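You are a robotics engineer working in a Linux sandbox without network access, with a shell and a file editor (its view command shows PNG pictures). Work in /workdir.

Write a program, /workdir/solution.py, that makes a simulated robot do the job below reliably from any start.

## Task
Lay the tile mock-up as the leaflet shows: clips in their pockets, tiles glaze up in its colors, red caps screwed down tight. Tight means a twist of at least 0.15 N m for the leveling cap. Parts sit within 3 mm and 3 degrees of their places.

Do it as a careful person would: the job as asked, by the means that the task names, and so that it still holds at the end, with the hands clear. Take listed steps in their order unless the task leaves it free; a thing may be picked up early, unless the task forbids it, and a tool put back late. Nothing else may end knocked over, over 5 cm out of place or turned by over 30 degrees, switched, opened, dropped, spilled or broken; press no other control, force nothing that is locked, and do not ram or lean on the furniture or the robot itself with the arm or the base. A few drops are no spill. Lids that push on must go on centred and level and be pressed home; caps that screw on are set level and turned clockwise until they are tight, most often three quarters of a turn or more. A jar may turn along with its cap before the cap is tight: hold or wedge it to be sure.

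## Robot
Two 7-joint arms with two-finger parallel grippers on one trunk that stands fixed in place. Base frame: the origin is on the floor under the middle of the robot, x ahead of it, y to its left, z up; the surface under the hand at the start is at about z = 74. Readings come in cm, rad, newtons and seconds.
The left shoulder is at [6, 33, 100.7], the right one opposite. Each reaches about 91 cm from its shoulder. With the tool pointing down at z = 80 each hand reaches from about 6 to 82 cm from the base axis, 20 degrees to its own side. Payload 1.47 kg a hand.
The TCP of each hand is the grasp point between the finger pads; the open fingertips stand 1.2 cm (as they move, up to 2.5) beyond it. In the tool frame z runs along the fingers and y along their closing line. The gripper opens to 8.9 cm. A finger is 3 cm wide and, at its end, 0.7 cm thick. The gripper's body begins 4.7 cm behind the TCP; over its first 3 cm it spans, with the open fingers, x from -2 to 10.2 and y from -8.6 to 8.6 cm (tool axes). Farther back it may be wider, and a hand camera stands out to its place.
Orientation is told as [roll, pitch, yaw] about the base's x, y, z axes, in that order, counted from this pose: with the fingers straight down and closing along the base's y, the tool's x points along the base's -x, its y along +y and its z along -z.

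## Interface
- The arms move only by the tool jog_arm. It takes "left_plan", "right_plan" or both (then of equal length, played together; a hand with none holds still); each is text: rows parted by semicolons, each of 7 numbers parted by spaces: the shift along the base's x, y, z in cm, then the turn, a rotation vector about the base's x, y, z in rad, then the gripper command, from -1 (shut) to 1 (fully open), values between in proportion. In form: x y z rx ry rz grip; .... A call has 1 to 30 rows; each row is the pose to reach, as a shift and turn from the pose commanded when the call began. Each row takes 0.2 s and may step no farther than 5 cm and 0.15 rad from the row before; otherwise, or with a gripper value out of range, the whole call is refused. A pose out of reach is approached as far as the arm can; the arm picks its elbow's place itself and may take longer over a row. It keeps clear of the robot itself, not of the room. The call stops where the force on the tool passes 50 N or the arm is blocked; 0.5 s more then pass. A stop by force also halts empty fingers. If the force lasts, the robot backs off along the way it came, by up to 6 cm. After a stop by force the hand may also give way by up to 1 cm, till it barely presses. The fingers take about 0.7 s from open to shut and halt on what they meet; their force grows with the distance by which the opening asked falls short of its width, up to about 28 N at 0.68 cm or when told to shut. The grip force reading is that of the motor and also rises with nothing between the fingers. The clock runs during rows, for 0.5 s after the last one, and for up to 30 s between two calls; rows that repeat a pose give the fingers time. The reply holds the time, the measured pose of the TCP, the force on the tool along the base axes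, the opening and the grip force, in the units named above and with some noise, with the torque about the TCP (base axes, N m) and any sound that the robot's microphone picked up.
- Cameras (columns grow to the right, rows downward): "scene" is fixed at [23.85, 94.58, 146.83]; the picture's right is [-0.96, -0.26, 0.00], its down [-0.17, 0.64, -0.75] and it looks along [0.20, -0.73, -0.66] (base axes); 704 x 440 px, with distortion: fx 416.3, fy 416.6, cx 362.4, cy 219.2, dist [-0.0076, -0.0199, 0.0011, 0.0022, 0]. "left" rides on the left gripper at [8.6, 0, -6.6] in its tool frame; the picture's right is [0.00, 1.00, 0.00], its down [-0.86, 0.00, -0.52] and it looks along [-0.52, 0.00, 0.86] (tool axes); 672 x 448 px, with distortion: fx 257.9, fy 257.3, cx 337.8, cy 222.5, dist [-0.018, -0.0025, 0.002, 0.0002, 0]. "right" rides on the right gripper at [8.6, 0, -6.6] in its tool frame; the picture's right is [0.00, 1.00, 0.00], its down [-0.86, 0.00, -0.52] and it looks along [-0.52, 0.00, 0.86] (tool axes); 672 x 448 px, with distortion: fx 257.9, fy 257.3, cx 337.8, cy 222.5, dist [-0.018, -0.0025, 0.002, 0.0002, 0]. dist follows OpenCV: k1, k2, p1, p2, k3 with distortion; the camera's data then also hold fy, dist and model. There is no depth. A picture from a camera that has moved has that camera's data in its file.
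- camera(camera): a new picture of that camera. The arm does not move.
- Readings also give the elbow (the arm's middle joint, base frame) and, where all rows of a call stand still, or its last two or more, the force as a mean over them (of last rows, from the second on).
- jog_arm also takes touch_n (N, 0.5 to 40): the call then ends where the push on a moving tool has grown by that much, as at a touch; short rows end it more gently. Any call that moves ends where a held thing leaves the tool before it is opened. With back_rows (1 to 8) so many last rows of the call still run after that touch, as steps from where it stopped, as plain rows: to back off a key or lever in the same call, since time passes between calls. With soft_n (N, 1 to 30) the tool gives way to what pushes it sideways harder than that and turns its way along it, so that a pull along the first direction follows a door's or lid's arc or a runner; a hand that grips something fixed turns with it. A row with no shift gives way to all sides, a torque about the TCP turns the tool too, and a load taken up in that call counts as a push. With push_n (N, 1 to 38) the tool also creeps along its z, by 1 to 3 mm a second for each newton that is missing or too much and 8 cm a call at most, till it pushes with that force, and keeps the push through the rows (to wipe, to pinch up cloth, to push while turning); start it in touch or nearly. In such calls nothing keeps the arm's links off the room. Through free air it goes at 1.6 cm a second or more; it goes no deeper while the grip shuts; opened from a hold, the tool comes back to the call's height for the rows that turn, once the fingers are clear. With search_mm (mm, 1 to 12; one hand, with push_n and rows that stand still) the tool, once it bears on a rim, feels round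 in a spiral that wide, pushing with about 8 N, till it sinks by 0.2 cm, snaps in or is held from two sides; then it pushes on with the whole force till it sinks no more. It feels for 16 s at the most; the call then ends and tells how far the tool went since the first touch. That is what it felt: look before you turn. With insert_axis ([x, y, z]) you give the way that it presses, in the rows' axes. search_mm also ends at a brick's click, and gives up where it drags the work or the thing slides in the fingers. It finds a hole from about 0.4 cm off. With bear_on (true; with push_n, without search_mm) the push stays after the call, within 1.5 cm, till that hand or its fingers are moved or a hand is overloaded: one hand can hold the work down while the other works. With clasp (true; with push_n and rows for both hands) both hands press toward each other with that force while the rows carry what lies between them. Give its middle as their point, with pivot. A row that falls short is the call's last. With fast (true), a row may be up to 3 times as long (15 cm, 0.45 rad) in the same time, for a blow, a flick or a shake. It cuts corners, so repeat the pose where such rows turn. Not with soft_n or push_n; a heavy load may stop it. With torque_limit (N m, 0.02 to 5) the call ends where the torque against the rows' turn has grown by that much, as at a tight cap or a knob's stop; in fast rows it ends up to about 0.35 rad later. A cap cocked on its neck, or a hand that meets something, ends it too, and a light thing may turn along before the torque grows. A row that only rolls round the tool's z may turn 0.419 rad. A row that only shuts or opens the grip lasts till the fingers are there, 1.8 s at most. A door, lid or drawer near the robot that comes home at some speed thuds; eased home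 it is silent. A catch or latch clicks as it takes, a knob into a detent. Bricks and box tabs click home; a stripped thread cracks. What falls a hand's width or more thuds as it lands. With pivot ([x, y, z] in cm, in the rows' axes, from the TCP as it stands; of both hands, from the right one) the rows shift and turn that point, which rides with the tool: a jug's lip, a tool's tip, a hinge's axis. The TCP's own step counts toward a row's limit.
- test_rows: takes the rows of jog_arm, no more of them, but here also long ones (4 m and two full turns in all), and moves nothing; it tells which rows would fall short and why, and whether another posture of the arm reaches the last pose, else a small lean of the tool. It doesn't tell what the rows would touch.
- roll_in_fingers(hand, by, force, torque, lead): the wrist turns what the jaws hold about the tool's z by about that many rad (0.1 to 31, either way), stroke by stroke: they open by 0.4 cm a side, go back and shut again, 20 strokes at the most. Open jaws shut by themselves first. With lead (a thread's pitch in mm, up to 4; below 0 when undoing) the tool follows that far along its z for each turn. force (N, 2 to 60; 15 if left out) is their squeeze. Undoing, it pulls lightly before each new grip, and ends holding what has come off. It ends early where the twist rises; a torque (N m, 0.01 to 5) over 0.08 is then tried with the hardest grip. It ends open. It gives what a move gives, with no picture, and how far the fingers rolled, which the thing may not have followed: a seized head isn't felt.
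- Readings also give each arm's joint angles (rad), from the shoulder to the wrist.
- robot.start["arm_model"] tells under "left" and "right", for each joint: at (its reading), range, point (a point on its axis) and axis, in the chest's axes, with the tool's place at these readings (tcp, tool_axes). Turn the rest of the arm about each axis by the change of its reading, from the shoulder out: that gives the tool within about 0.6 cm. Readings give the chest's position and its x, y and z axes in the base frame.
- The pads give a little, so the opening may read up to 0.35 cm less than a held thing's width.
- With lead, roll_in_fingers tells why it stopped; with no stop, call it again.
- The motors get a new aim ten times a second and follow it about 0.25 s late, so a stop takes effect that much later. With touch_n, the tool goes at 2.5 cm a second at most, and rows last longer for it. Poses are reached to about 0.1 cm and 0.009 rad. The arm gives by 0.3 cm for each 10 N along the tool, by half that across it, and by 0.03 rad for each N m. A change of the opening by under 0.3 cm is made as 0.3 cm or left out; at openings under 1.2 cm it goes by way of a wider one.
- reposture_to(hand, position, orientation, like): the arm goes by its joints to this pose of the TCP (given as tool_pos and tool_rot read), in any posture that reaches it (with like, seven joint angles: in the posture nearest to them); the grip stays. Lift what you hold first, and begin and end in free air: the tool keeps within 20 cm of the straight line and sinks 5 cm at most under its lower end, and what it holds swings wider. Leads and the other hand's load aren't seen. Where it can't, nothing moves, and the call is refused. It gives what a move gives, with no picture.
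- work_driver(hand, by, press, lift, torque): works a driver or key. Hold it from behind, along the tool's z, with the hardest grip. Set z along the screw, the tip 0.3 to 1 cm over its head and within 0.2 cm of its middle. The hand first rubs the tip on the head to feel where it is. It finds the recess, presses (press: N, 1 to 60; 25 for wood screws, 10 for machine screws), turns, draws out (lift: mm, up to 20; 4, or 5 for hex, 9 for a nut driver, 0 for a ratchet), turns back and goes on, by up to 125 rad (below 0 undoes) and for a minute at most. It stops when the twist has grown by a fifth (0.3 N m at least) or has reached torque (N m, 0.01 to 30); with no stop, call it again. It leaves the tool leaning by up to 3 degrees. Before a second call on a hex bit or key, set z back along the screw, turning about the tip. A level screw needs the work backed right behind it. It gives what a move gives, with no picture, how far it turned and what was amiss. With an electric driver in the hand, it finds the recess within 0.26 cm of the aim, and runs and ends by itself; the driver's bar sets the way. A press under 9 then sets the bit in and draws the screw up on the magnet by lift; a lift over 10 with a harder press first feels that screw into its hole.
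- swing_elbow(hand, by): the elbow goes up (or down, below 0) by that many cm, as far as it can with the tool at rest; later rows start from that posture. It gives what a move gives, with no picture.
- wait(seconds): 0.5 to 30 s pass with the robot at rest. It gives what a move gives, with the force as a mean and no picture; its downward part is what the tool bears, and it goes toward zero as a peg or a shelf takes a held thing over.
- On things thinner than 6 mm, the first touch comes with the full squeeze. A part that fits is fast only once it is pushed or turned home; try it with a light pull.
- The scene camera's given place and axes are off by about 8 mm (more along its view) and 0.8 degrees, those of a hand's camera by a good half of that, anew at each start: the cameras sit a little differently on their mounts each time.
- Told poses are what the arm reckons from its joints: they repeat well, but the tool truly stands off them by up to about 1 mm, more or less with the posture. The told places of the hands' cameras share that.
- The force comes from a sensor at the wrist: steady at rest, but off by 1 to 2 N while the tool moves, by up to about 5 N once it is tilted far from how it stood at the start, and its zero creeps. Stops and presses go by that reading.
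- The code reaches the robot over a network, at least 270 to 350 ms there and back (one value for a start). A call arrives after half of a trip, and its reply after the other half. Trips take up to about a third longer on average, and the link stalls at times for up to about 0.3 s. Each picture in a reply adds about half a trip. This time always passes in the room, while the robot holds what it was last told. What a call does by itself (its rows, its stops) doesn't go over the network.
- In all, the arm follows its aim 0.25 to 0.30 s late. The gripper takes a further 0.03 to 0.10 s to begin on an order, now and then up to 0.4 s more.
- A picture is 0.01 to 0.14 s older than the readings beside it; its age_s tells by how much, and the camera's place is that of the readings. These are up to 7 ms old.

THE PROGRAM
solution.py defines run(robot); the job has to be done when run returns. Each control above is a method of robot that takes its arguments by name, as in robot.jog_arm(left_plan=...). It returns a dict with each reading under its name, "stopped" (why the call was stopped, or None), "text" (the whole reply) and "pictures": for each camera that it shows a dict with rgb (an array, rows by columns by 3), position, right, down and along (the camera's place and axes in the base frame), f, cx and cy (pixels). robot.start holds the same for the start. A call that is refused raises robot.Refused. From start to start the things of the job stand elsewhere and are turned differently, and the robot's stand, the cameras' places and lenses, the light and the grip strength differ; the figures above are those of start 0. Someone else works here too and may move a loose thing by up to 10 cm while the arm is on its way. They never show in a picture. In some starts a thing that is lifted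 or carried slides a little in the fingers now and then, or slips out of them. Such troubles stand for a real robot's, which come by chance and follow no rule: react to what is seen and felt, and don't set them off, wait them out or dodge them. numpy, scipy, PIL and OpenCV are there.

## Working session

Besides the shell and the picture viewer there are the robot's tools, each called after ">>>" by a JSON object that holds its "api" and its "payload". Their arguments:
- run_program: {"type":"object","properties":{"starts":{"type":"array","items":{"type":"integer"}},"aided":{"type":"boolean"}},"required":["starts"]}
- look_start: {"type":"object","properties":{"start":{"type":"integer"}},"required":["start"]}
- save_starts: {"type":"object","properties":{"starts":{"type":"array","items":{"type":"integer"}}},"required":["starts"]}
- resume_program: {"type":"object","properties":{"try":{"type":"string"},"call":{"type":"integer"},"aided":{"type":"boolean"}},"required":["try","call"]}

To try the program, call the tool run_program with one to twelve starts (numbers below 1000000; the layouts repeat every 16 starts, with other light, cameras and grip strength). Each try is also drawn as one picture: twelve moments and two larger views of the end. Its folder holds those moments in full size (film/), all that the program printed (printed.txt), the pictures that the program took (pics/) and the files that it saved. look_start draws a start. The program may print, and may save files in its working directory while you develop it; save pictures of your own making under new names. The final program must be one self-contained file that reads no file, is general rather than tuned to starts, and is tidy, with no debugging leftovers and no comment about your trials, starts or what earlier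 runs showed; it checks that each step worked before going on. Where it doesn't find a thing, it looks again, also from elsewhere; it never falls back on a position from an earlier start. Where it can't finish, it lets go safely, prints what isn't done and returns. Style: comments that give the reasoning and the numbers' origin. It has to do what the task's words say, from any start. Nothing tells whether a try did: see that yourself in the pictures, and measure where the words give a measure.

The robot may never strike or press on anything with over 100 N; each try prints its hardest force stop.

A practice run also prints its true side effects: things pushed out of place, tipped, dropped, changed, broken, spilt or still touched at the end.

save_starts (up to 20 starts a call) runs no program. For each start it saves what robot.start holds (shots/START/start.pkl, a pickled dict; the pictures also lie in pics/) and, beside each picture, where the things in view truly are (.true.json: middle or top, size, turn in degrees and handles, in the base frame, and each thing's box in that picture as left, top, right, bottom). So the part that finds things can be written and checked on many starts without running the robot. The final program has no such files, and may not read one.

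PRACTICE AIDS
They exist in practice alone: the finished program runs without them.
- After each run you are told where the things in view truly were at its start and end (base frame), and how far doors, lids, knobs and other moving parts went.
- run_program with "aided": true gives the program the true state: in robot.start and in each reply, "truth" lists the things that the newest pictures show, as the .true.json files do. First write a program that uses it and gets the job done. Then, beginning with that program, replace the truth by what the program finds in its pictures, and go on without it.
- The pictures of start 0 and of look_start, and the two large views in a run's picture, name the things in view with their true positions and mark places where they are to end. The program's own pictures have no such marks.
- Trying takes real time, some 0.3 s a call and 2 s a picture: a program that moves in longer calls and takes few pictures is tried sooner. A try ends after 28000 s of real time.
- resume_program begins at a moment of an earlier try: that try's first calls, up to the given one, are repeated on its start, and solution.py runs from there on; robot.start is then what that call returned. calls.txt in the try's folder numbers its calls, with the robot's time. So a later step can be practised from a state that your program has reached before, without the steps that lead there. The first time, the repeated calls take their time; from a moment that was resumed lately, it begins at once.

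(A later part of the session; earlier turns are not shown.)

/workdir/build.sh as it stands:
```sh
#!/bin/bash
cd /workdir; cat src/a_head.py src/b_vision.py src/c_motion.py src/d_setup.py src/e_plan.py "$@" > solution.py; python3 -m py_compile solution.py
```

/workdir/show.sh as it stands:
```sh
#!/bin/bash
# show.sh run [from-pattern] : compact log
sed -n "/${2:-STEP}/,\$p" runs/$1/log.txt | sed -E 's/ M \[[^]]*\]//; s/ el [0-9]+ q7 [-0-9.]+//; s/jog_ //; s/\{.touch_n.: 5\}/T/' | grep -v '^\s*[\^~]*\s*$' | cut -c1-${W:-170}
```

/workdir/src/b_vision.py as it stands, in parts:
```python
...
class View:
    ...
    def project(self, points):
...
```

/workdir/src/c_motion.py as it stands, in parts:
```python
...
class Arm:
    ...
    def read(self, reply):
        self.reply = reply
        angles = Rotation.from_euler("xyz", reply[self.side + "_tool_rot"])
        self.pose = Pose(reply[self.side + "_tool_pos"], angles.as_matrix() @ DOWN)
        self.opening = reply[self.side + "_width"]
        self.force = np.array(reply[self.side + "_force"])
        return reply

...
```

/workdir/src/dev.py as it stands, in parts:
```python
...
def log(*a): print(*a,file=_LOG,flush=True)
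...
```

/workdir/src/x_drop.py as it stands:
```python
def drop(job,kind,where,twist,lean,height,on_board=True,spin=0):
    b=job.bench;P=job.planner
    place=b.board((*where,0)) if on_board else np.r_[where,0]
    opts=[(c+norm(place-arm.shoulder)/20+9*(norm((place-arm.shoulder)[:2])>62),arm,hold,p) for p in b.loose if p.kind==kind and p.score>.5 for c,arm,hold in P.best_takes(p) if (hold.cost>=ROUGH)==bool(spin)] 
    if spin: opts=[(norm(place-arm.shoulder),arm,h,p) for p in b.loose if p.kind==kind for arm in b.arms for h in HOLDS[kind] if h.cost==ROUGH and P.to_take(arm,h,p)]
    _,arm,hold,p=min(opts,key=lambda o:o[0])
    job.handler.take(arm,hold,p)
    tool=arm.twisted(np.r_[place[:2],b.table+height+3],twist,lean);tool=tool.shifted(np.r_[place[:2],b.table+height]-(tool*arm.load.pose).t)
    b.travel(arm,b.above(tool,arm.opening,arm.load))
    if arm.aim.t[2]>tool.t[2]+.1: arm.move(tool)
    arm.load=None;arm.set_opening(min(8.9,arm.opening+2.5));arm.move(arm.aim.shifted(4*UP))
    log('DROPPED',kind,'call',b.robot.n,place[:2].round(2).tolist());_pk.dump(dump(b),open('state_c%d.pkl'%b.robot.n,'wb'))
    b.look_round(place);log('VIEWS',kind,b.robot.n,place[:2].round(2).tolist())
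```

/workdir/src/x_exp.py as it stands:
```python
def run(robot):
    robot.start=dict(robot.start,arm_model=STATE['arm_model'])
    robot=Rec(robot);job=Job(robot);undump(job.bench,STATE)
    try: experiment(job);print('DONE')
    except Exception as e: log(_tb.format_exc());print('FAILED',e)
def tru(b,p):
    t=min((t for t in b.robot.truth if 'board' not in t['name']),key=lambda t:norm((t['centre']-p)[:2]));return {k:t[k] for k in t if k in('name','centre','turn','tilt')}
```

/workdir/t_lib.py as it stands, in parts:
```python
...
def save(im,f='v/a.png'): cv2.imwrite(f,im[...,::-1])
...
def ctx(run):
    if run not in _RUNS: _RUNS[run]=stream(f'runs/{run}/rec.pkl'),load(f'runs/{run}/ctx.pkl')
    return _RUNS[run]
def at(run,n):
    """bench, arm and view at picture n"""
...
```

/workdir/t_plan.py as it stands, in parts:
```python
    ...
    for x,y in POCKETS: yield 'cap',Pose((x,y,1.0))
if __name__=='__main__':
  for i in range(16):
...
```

>>> {"api": "resume_program", "payload": {"try": "018_start7", "call": 235, "aided": true}}

```text
start 7: the program ran to its end; ended at 632 s after 98 calls; force stops 0; side effects: none; picture: runs/022_start7/film.png
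truly, at the start (base frame, cm): mock-up board middle [42.4, 0.0, 74.9], turned -90.0 degrees; half tile middle [70.7, -22.8, 74.5], turned 87.0 degrees; wall tile middle [54.2, 46.7, 74.5], turned 129.0 degrees; half tile middle [41.0, -24.1, 74.5], turned -82.0 degrees; wall tile middle [53.9, 25.7, 74.5], turned 1.0 degrees; wall tile middle [33.9, 32.9, 74.5], turned 1.0 degrees; half tile middle [60.1, -29.1, 74.5], turned 174.0 degrees; wall tile middle [33.0, 23.2, 74.5], turned 0.0 degrees; half tile middle [61.9, 10.8, 74.5], turned 167.0 degrees; wall tile middle [57.6, 34.4, 74.5], turned 0.0 degrees; wall tile middle [29.2, 46.5, 74.5], turned -94.0 degrees; leveling clip middle [41.8, -49.1, 75.9], turned 114.0 degrees; leveling clip middle [30.5, -35.7, 75.9], turned 2.0 degrees; leveling clip middle [52.5, -21.2, 75.9], turned 61.0 degrees; leveling clip middle [46.6, -42.4, 75.9], turned 27.0 degrees; leveling cap middle [25.1, -16.9, 75.3], turned 170.0 degrees
truly, at the end (base frame, cm): mock-up board middle [42.4, 0.0, 74.9], turned -90.0 degrees; half tile middle [63.8, -20.5, 74.5], turned 84.0 degrees; wall tile middle [43.3, 5.8, 76.7], turned -161.0 degrees; half tile middle [51.2, -11.7, 75.9], turned -90.0 degrees; wall tile middle [57.7, 15.4, 75.3], turned -72.0 degrees; wall tile middle [33.9, 32.9, 74.5], turned 1.0 degrees; half tile middle [40.2, 11.6, 75.9], turned 90.0 degrees; wall tile middle [39.0, -8.0, 76.3], turned 18.0 degrees; half tile middle [51.3, 11.6, 75.9], turned -90.0 degrees; wall tile middle [47.0, 27.8, 74.5], turned 49.0 degrees; wall tile middle [29.2, 46.5, 74.5], turned -94.0 degrees; leveling clip middle [37.5, -3.9, 76.9], turned -91.0 degrees; leveling clip middle [48.5, 3.9, 76.9], turned 90.0 degrees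; leveling clip middle [37.5, 11.6, 76.9], turned 90.0 degrees; leveling clip middle [48.4, -11.6, 76.9], turned 90.0 degrees; leveling cap middle [51.4, 11.9, 78.3], turned -128.0 degrees
DONE
```

```bash
cd /workdir && grep -E 'DROPPED|VIEWS|Setback|Short|Error|Lost' runs/022_start7/log.txt | cut -c1-200
cat > src/x_e5.py <<'E'
def experiment(job):
    for a in [('clip',(-8,0.5),0.6,0.0,6),('clip',(9,-8),-1.6,1.2,6,True,1),('white',(3,3),0.0,0.0,6),('white',(-16,-8),0.8,0,6),('yellow',(29,-15.5),0,0.0,5,False),('clip',(42,-36),1.5,1.25,4,False),('teal',(26,23),1.0,0,6,False)]:
        try: drop(job,*a)
        except Exception as e: log(_tb.format_exc())
E
python3 embed.py runs/018_start0/state1.pkl; ./build.sh src/f_job.py src/dev.py src/x_state.py src/x_exp.py src/x_drop.py src/x_e5.py
```

```text
DROPPED white call 11 [44.05, 5.91]
VIEWS white 17 [44.05, 5.91]
DROPPED teal call 27 [38.9, -8.04]
VIEWS teal 33 [38.9, -8.04]
DROPPED cap call 43 [51.89, -8.18]
VIEWS cap 49 [51.89, -8.18]
DROPPED cap call 60 [51.12, 11.83]
VIEWS cap 66 [51.12, 11.83]
DROPPED teal call 76 [47, 28]
VIEWS teal 82 [47, 28]
DROPPED cap call 92 [40, -24]
VIEWS cap 98 [40, -24]
```

>>> {"api": "resume_program", "payload": {"try": "018_start0", "call": 78, "aided": true}}

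```text
start 0: the program ran to its end; ended at 411 s after 111 calls; force stops 0; side effects: none; picture: runs/023_start0/film.png
truly, at the start (base frame, cm): mock-up board middle [44.7, 6.7, 74.9], turned -89.0 degrees; half tile middle [51.2, -47.1, 74.5], turned 1.0 degrees; wall tile middle [62.9, 49.0, 74.5], turned -100.0 degrees; half tile middle [28.9, -16.6, 74.5], turned -144.0 degrees; wall tile middle [54.2, 29.5, 74.5], turned -5.0 degrees; wall tile middle [48.3, 41.2, 74.5], turned -3.0 degrees; half tile middle [65.0, -24.1, 74.5], turned -54.0 degrees; wall tile middle [33.1, 28.9, 74.5], turned 3.0 degrees; half tile middle [65.2, -34.2, 74.5], turned -161.0 degrees; wall tile middle [30.6, 42.0, 74.5], turned -178.0 degrees; wall tile middle [40.3, 57.2, 74.5], turned 92.0 degrees; leveling clip middle [42.0, -19.0, 75.9], turned 171.0 degrees; leveling clip middle [36.2, -24.8, 75.9], turned 99.0 degrees; leveling clip middle [39.1, -42.5, 75.9], turned -143.0 degrees; leveling clip middle [46.9, -30.1, 75.9], turned -48.0 degrees; leveling cap middle [27.0, -6.6, 75.3], turned 161.0 degrees
truly, at the end (base frame, cm): mock-up board middle [44.7, 6.7, 74.9], turned -89.0 degrees; half tile middle [51.2, -47.1, 74.5], turned 1.0 degrees; wall tile middle [62.9, 49.0, 74.5], turned -100.0 degrees; half tile middle [28.9, -16.6, 74.5], turned -144.0 degrees; wall tile middle [48.3, 3.7, 76.3], turned -36.0 degrees; wall tile middle [48.3, 41.2, 74.5], turned -3.0 degrees; half tile middle [65.0, -24.1, 74.5], turned -54.0 degrees; wall tile middle [25.7, 23.5, 74.5], turned 26.0 degrees; half tile middle [28.8, -15.9, 75.5], turned -54.0 degrees; wall tile middle [30.6, 42.0, 74.5], turned -178.0 degrees; wall tile middle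 [37.2, 22.1, 76.3], turned 23.0 degrees; leveling clip middle [50.8, 10.7, 76.9], turned -89.0 degrees; leveling clip middle [46.3, 14.7, 77.6], turned -169.0 degrees; leveling clip middle [37.0, -3.3, 77.3], turned -110.0 degrees; leveling clip middle [42.1, -35.2, 75.9], turned 81.0 degrees; leveling cap middle [27.0, -6.6, 75.3], turned 161.0 degrees
DONE
```

```bash
cd /workdir && grep -E 'DROPPED|VIEWS|Setback|Short|Error|Lost' runs/023_start0/log.txt | cut -c1-200
```

```text
DROPPED clip call 10 [45.64, 14.66]
VIEWS clip 16 [45.64, 14.66]
DROPPED clip call 27 [37.35, -2.45]
VIEWS clip 33 [37.35, -2.45]
DROPPED white call 43 [48.27, 3.69]
VIEWS white 49 [48.27, 3.69]
DROPPED white call 59 [37.04, 22.55]
VIEWS white 65 [37.04, 22.55]
DROPPED yellow call 76 [29.0, -15.5]
VIEWS yellow 82 [29.0, -15.5]
DROPPED clip call 93 [42, -36]
VIEWS clip 99 [42, -36]
DROPPED teal call 109 [26, 23]
    b.look_round(place);log('VIEWS',kind,b.robot.n,place[:2].round(2).tolist())
    raise Setback(f"the {arm.side} hand finds no place to look from")
<run_path>.Setback: the left hand finds no place to look from
```

```bash
cd /workdir && cat > t_a.py <<'E'
from t_lib import *
import re
def cases():
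    for run in('021_start5','022_start7','023_start0'):
        S,C=ctx(run)
        for m in re.finditer(r'VIEWS (\w+) (\d+) \[(.*)\]',open(f'runs/{run}/log.txt').read()):
            n=int(m[2]);yield run,m[1],[k for k in C if k<=n][-3:],np.array(eval(m[3]),float)
if __name__=='__main__':
    ims=[]
    for run,kind,ns,pl in cases():
        b,arm,v=at(run,ns[1]);c=v.project(np.r_[pl,b.table+2]);im=np.pad(np.uint8(v.rgb),((150,150),(150,150),(0,0)))[int(c[1])+20:int(c[1])+280,int(c[0]):int(c[0])+300].copy()
        cv2.putText(im,'%s %d'%(run[:3],ns[1]),(2,14),0,.5,(0,0,255),1);ims.append(im)
    ims+=[ims[0]*0]*(-len(ims)%5);save(np.vstack([np.hstack(ims[i:i+5]) for i in range(0,len(ims),5)]))
E
cp t_a.py t_cases.py; python3 t_a.py; grep -cE 'SETBACK|LOST' runs/018_start7/log.txt
```

```text
2
```

View /workdir/v/a.png

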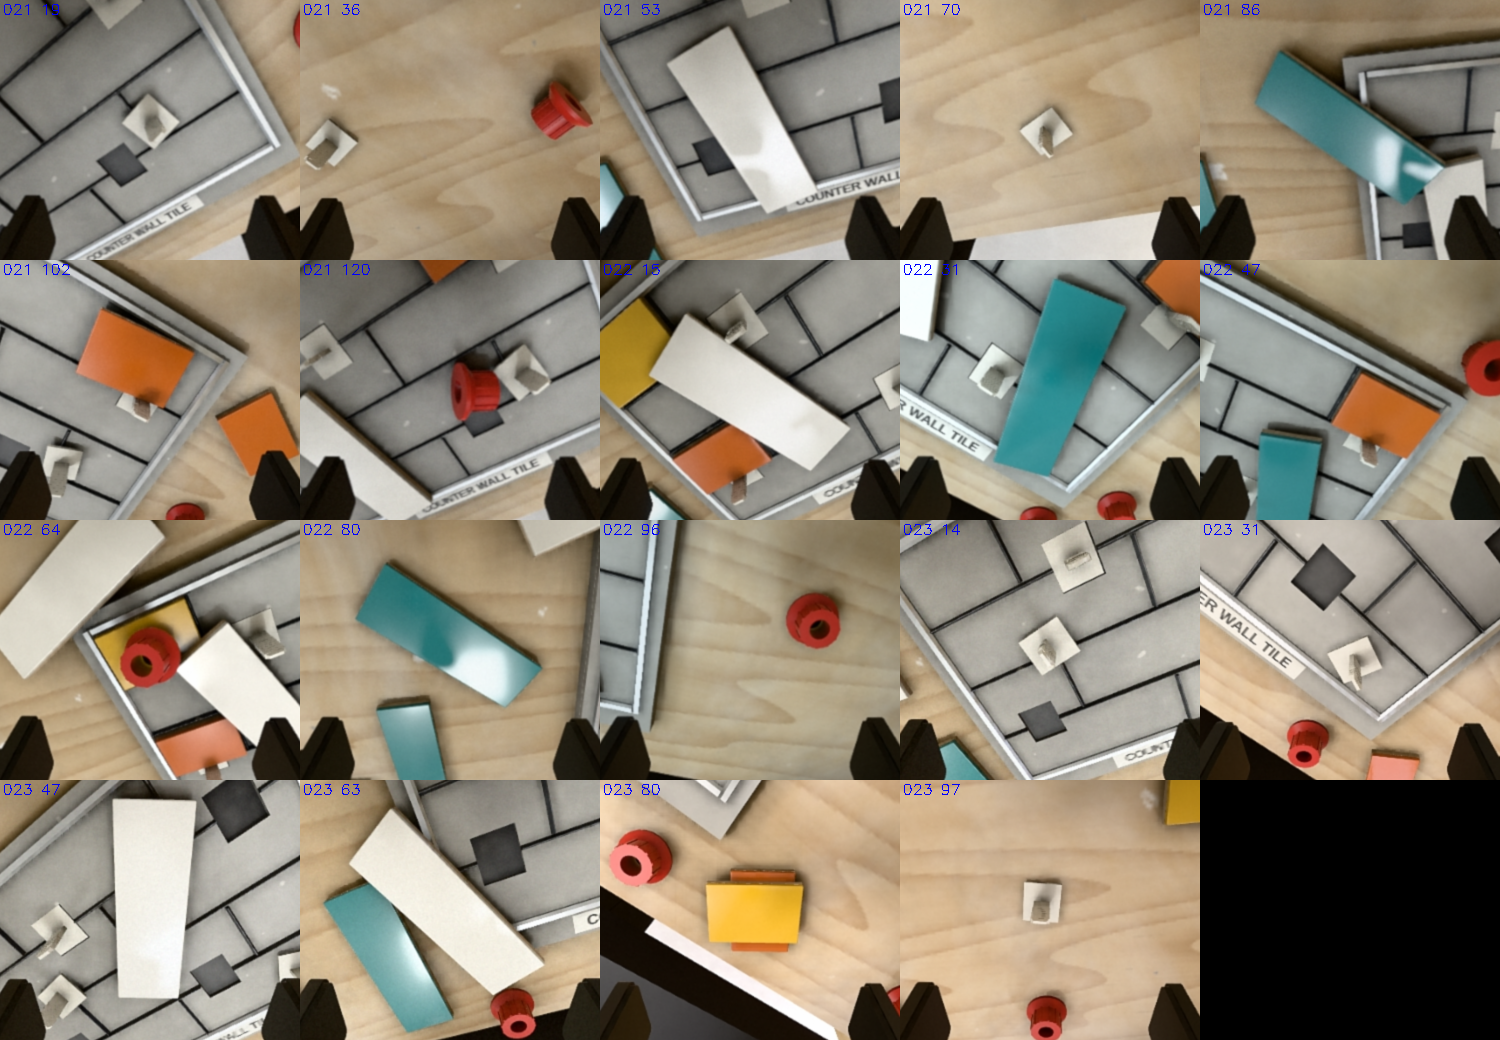

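```bash
cd /workdir && grep -E -B6 -A8 'SETBACK|LOST' runs/018_start7/log.txt | sed -E 's/ el [0-9]+//;s/ M \[[^]]*\]//' | cut -c1-190; grep -c . runs/022_start7/calls.txt; W=200 ./show.sh 017_start7 'TAKE' | head -30
```

```text
  #239 456s jog_ l {'touch_n': 5} [57.64, 34.53, 76.71] [0.002, 0.001, -3.136] F [0.4, -0.4, -0.3] w 6.57 q7 -0.148  
  #240 458s jog_ l  [57.65, 34.51, 76.73] [0.0, 0.003, 3.138] F [0.6, -0.3, -0.5] w 5.01 q7 -0.155  
  #241 camera left 
   load teal [-0.03 -0.02  0.02] r[-0.   0.1 -0.1] mid [-0.03 -0.02  0.02] sh0.99 n96 [0.01 0.01 0.  ] TRUE [-0.06  0.11 -0.02] tilt0
  #242 460s jog_ l  [57.68, 34.46, 82.81] [0.0, 0.003, 3.138] F [0.5, -0.1, -1.8] w 5.01 q7 -0.115  
  #243 462s jog_ l  [52.61, 24.42, 82.72] [0.0, -0.002, 2.702] F [0.5, -0.1, -0.6] w 1.71 q7 -0.29 STOP {'stopped in row 4 (left hand)': 'the held thing left the tool; the commanded pose is 
LOST the teal slipped out of the left hand [52.61 24.42 82.72]
  #244 464s jog_ l  [52.61, 24.47, 86.98] [0.002, 0.302, 2.957] F [0.1, -0.2, -0.6] w 8.88 q7 -0.012  
  #245 camera left 
  #246 468s jog_ l  [52.63, 24.46, 86.95] [0.0, 0.302, 1.459] F [-0.2, -0.1, -0.4] w 8.88 q7 -1.899  
  #247 camera left 
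  #248 474s jog_ l  [52.6, 24.39, 86.96] [-0.002, 0.305, -2.096] F [0.5, 0.0, -0.6] w 8.88 q7 1.634  
  #249 476s jog_ l  [52.58, 24.38, 86.97] [0.002, 0.304, -1.822] F [0.1, -0.3, -0.2] w 8.88 q7 1.873  
  #250 camera left 
TAKE left teal w5.0 lean0.00 c0.20 (33.04 23.37 73.98 y-0.6 t0.0)
--
   seen wh(54.27 46.74 73.98 y128.5 t0.0) s0.88;
  #283 534s jog_ l {'touch_n': 5} [54.3, 46.75, 76.61] [0.0, 0.002, 2.245] F [0.2, -0.3, -0.4] w 6.57 q7 -1.466  
  #284 535s jog_ l  [54.27, 46.73, 76.61] [0.002, 0.002, 2.246] F [-0.2, -0.3, 0.4] w 5.01 q7 -1.466  
  #285 camera left 
   load white [-0.03  0.01 -0.04] r[-0.1  0.2  0.2] mid [-0.02  0.01 -0.04] sh1.00 n96 [0.01 0.01 0.  ] TRUE [-0.01  0.07 -0.02] tilt0
  #286 537s jog_ l  [54.31, 46.74, 82.69] [0.0, 0.004, 2.246] F [0.5, -0.4, -0.2] w 1.89 q7 -1.396 STOP {'stopped in row 2 (left hand)': 'the held thing left the tool; the commanded pose is 
LOST the white slipped out of the left hand [54.31 46.74 82.69]
  #287 540s jog_ l  [54.28, 46.72, 86.95] [0.0, 0.299, -2.866] F [0.3, -0.3, -0.6] w 8.88 q7 -0.166  
  #288 camera left 
  #289 544s jog_ l  [54.31, 46.69, 86.97] [-0.003, 0.304, 1.92] F [0.7, -0.2, -0.4] w 8.88 q7 -1.993  
  #290 camera left 
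  #291 550s jog_ l  [54.34, 46.73, 87.0] [-0.003, 0.298, -1.639] F [0.2, -0.2, -0.1] w 8.88 q7 1.162  
  #292 551s jog_ l  [54.34, 46.79, 86.98] [-0.002, 0.297, -1.363] F [0.2, -0.1, -0.7] w 8.88 q7 1.375  
  #293 camera left 
TAKE left white w5.0 lean0.00 c0.20 (54.35 46.79 73.98 y130.9 t0.0)
333
TAKE right clip w0.4 lean0.00 c0.00 (30.56 -35.57 73.97 y-179.2 t0.0)
  #64 149s l  [36.03, 42.08, 97.98] [0.0, 0.002, 2.628] F [0.0, 0.1, -0.1] w 8.88  
  #65 151s r  [30.6, -35.51, 82.42] [0.003, 0.0, -3.124] F [-0.5, 0.0, 0.1] w 2.55  
  #66 camera right 
   seen cl(30.37 -35.74 73.97 y1.8 t0.0) s0.77;
  #67 155s r T [30.39, -35.66, 78.24] [0.003, 0.002, -3.111] F [-0.4, 0.2, 0.1] w 2.55  
  #68 156s r  [30.4, -35.67, 78.26] [0.003, 0.002, -3.111] F [-0.5, 0.2, 0.5] w 0.33  
  #69 camera right 
   load clip [-0.    0.03 -0.06] r[-0.2 -1.   0. ] mid [-0.07  0.04 -0.07] sh1.00 n17 [0.5  0.09 0.11]
  #70 158s r  [30.36, -35.65, 84.28] [0.003, 0.002, -3.111] F [-0.1, 0.1, 0.0] w 0.33  
  #71 160s r  [37.02, -21.14, 84.27] [0.005, 0.005, -2.375] F [0.1, -0.5, -0.1] w 0.0 STOP {'stopped in row 7 (right hand)': 'the held thing left the tool; the commanded pose is now the measured one'}
Traceback (most recent call last):
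  File "solution.py", line 1775, in run
    job.lay(step)
  File "solution.py", line 1707, in lay
    {"clip": handler.set_clip, "cap": handler.set_cap}.get(step.kind, handler.set_tile)(arm, step.pose)
  File "solution.py", line 1608, in set_clip
    tool = self.aim_at(arm, place).tool
  File "solution.py", line 1593, in aim_at
    bench.travel(arm, bench.above(stance.tool, arm.opening, arm.load))
  File "solution.py", line 1129, in travel
    arm.follow(arm.route(goal, self.tall_obstacles(), widest), opening)
  File "solution.py", line 984, in follow
    self.check_load()
  File "solution.py", line 1018, in check_load
    raise Setback(f"the {self.load.kind} slipped out of the {self.side} hand")
<run_path>.Setback: the clip slipped out of the right hand
```

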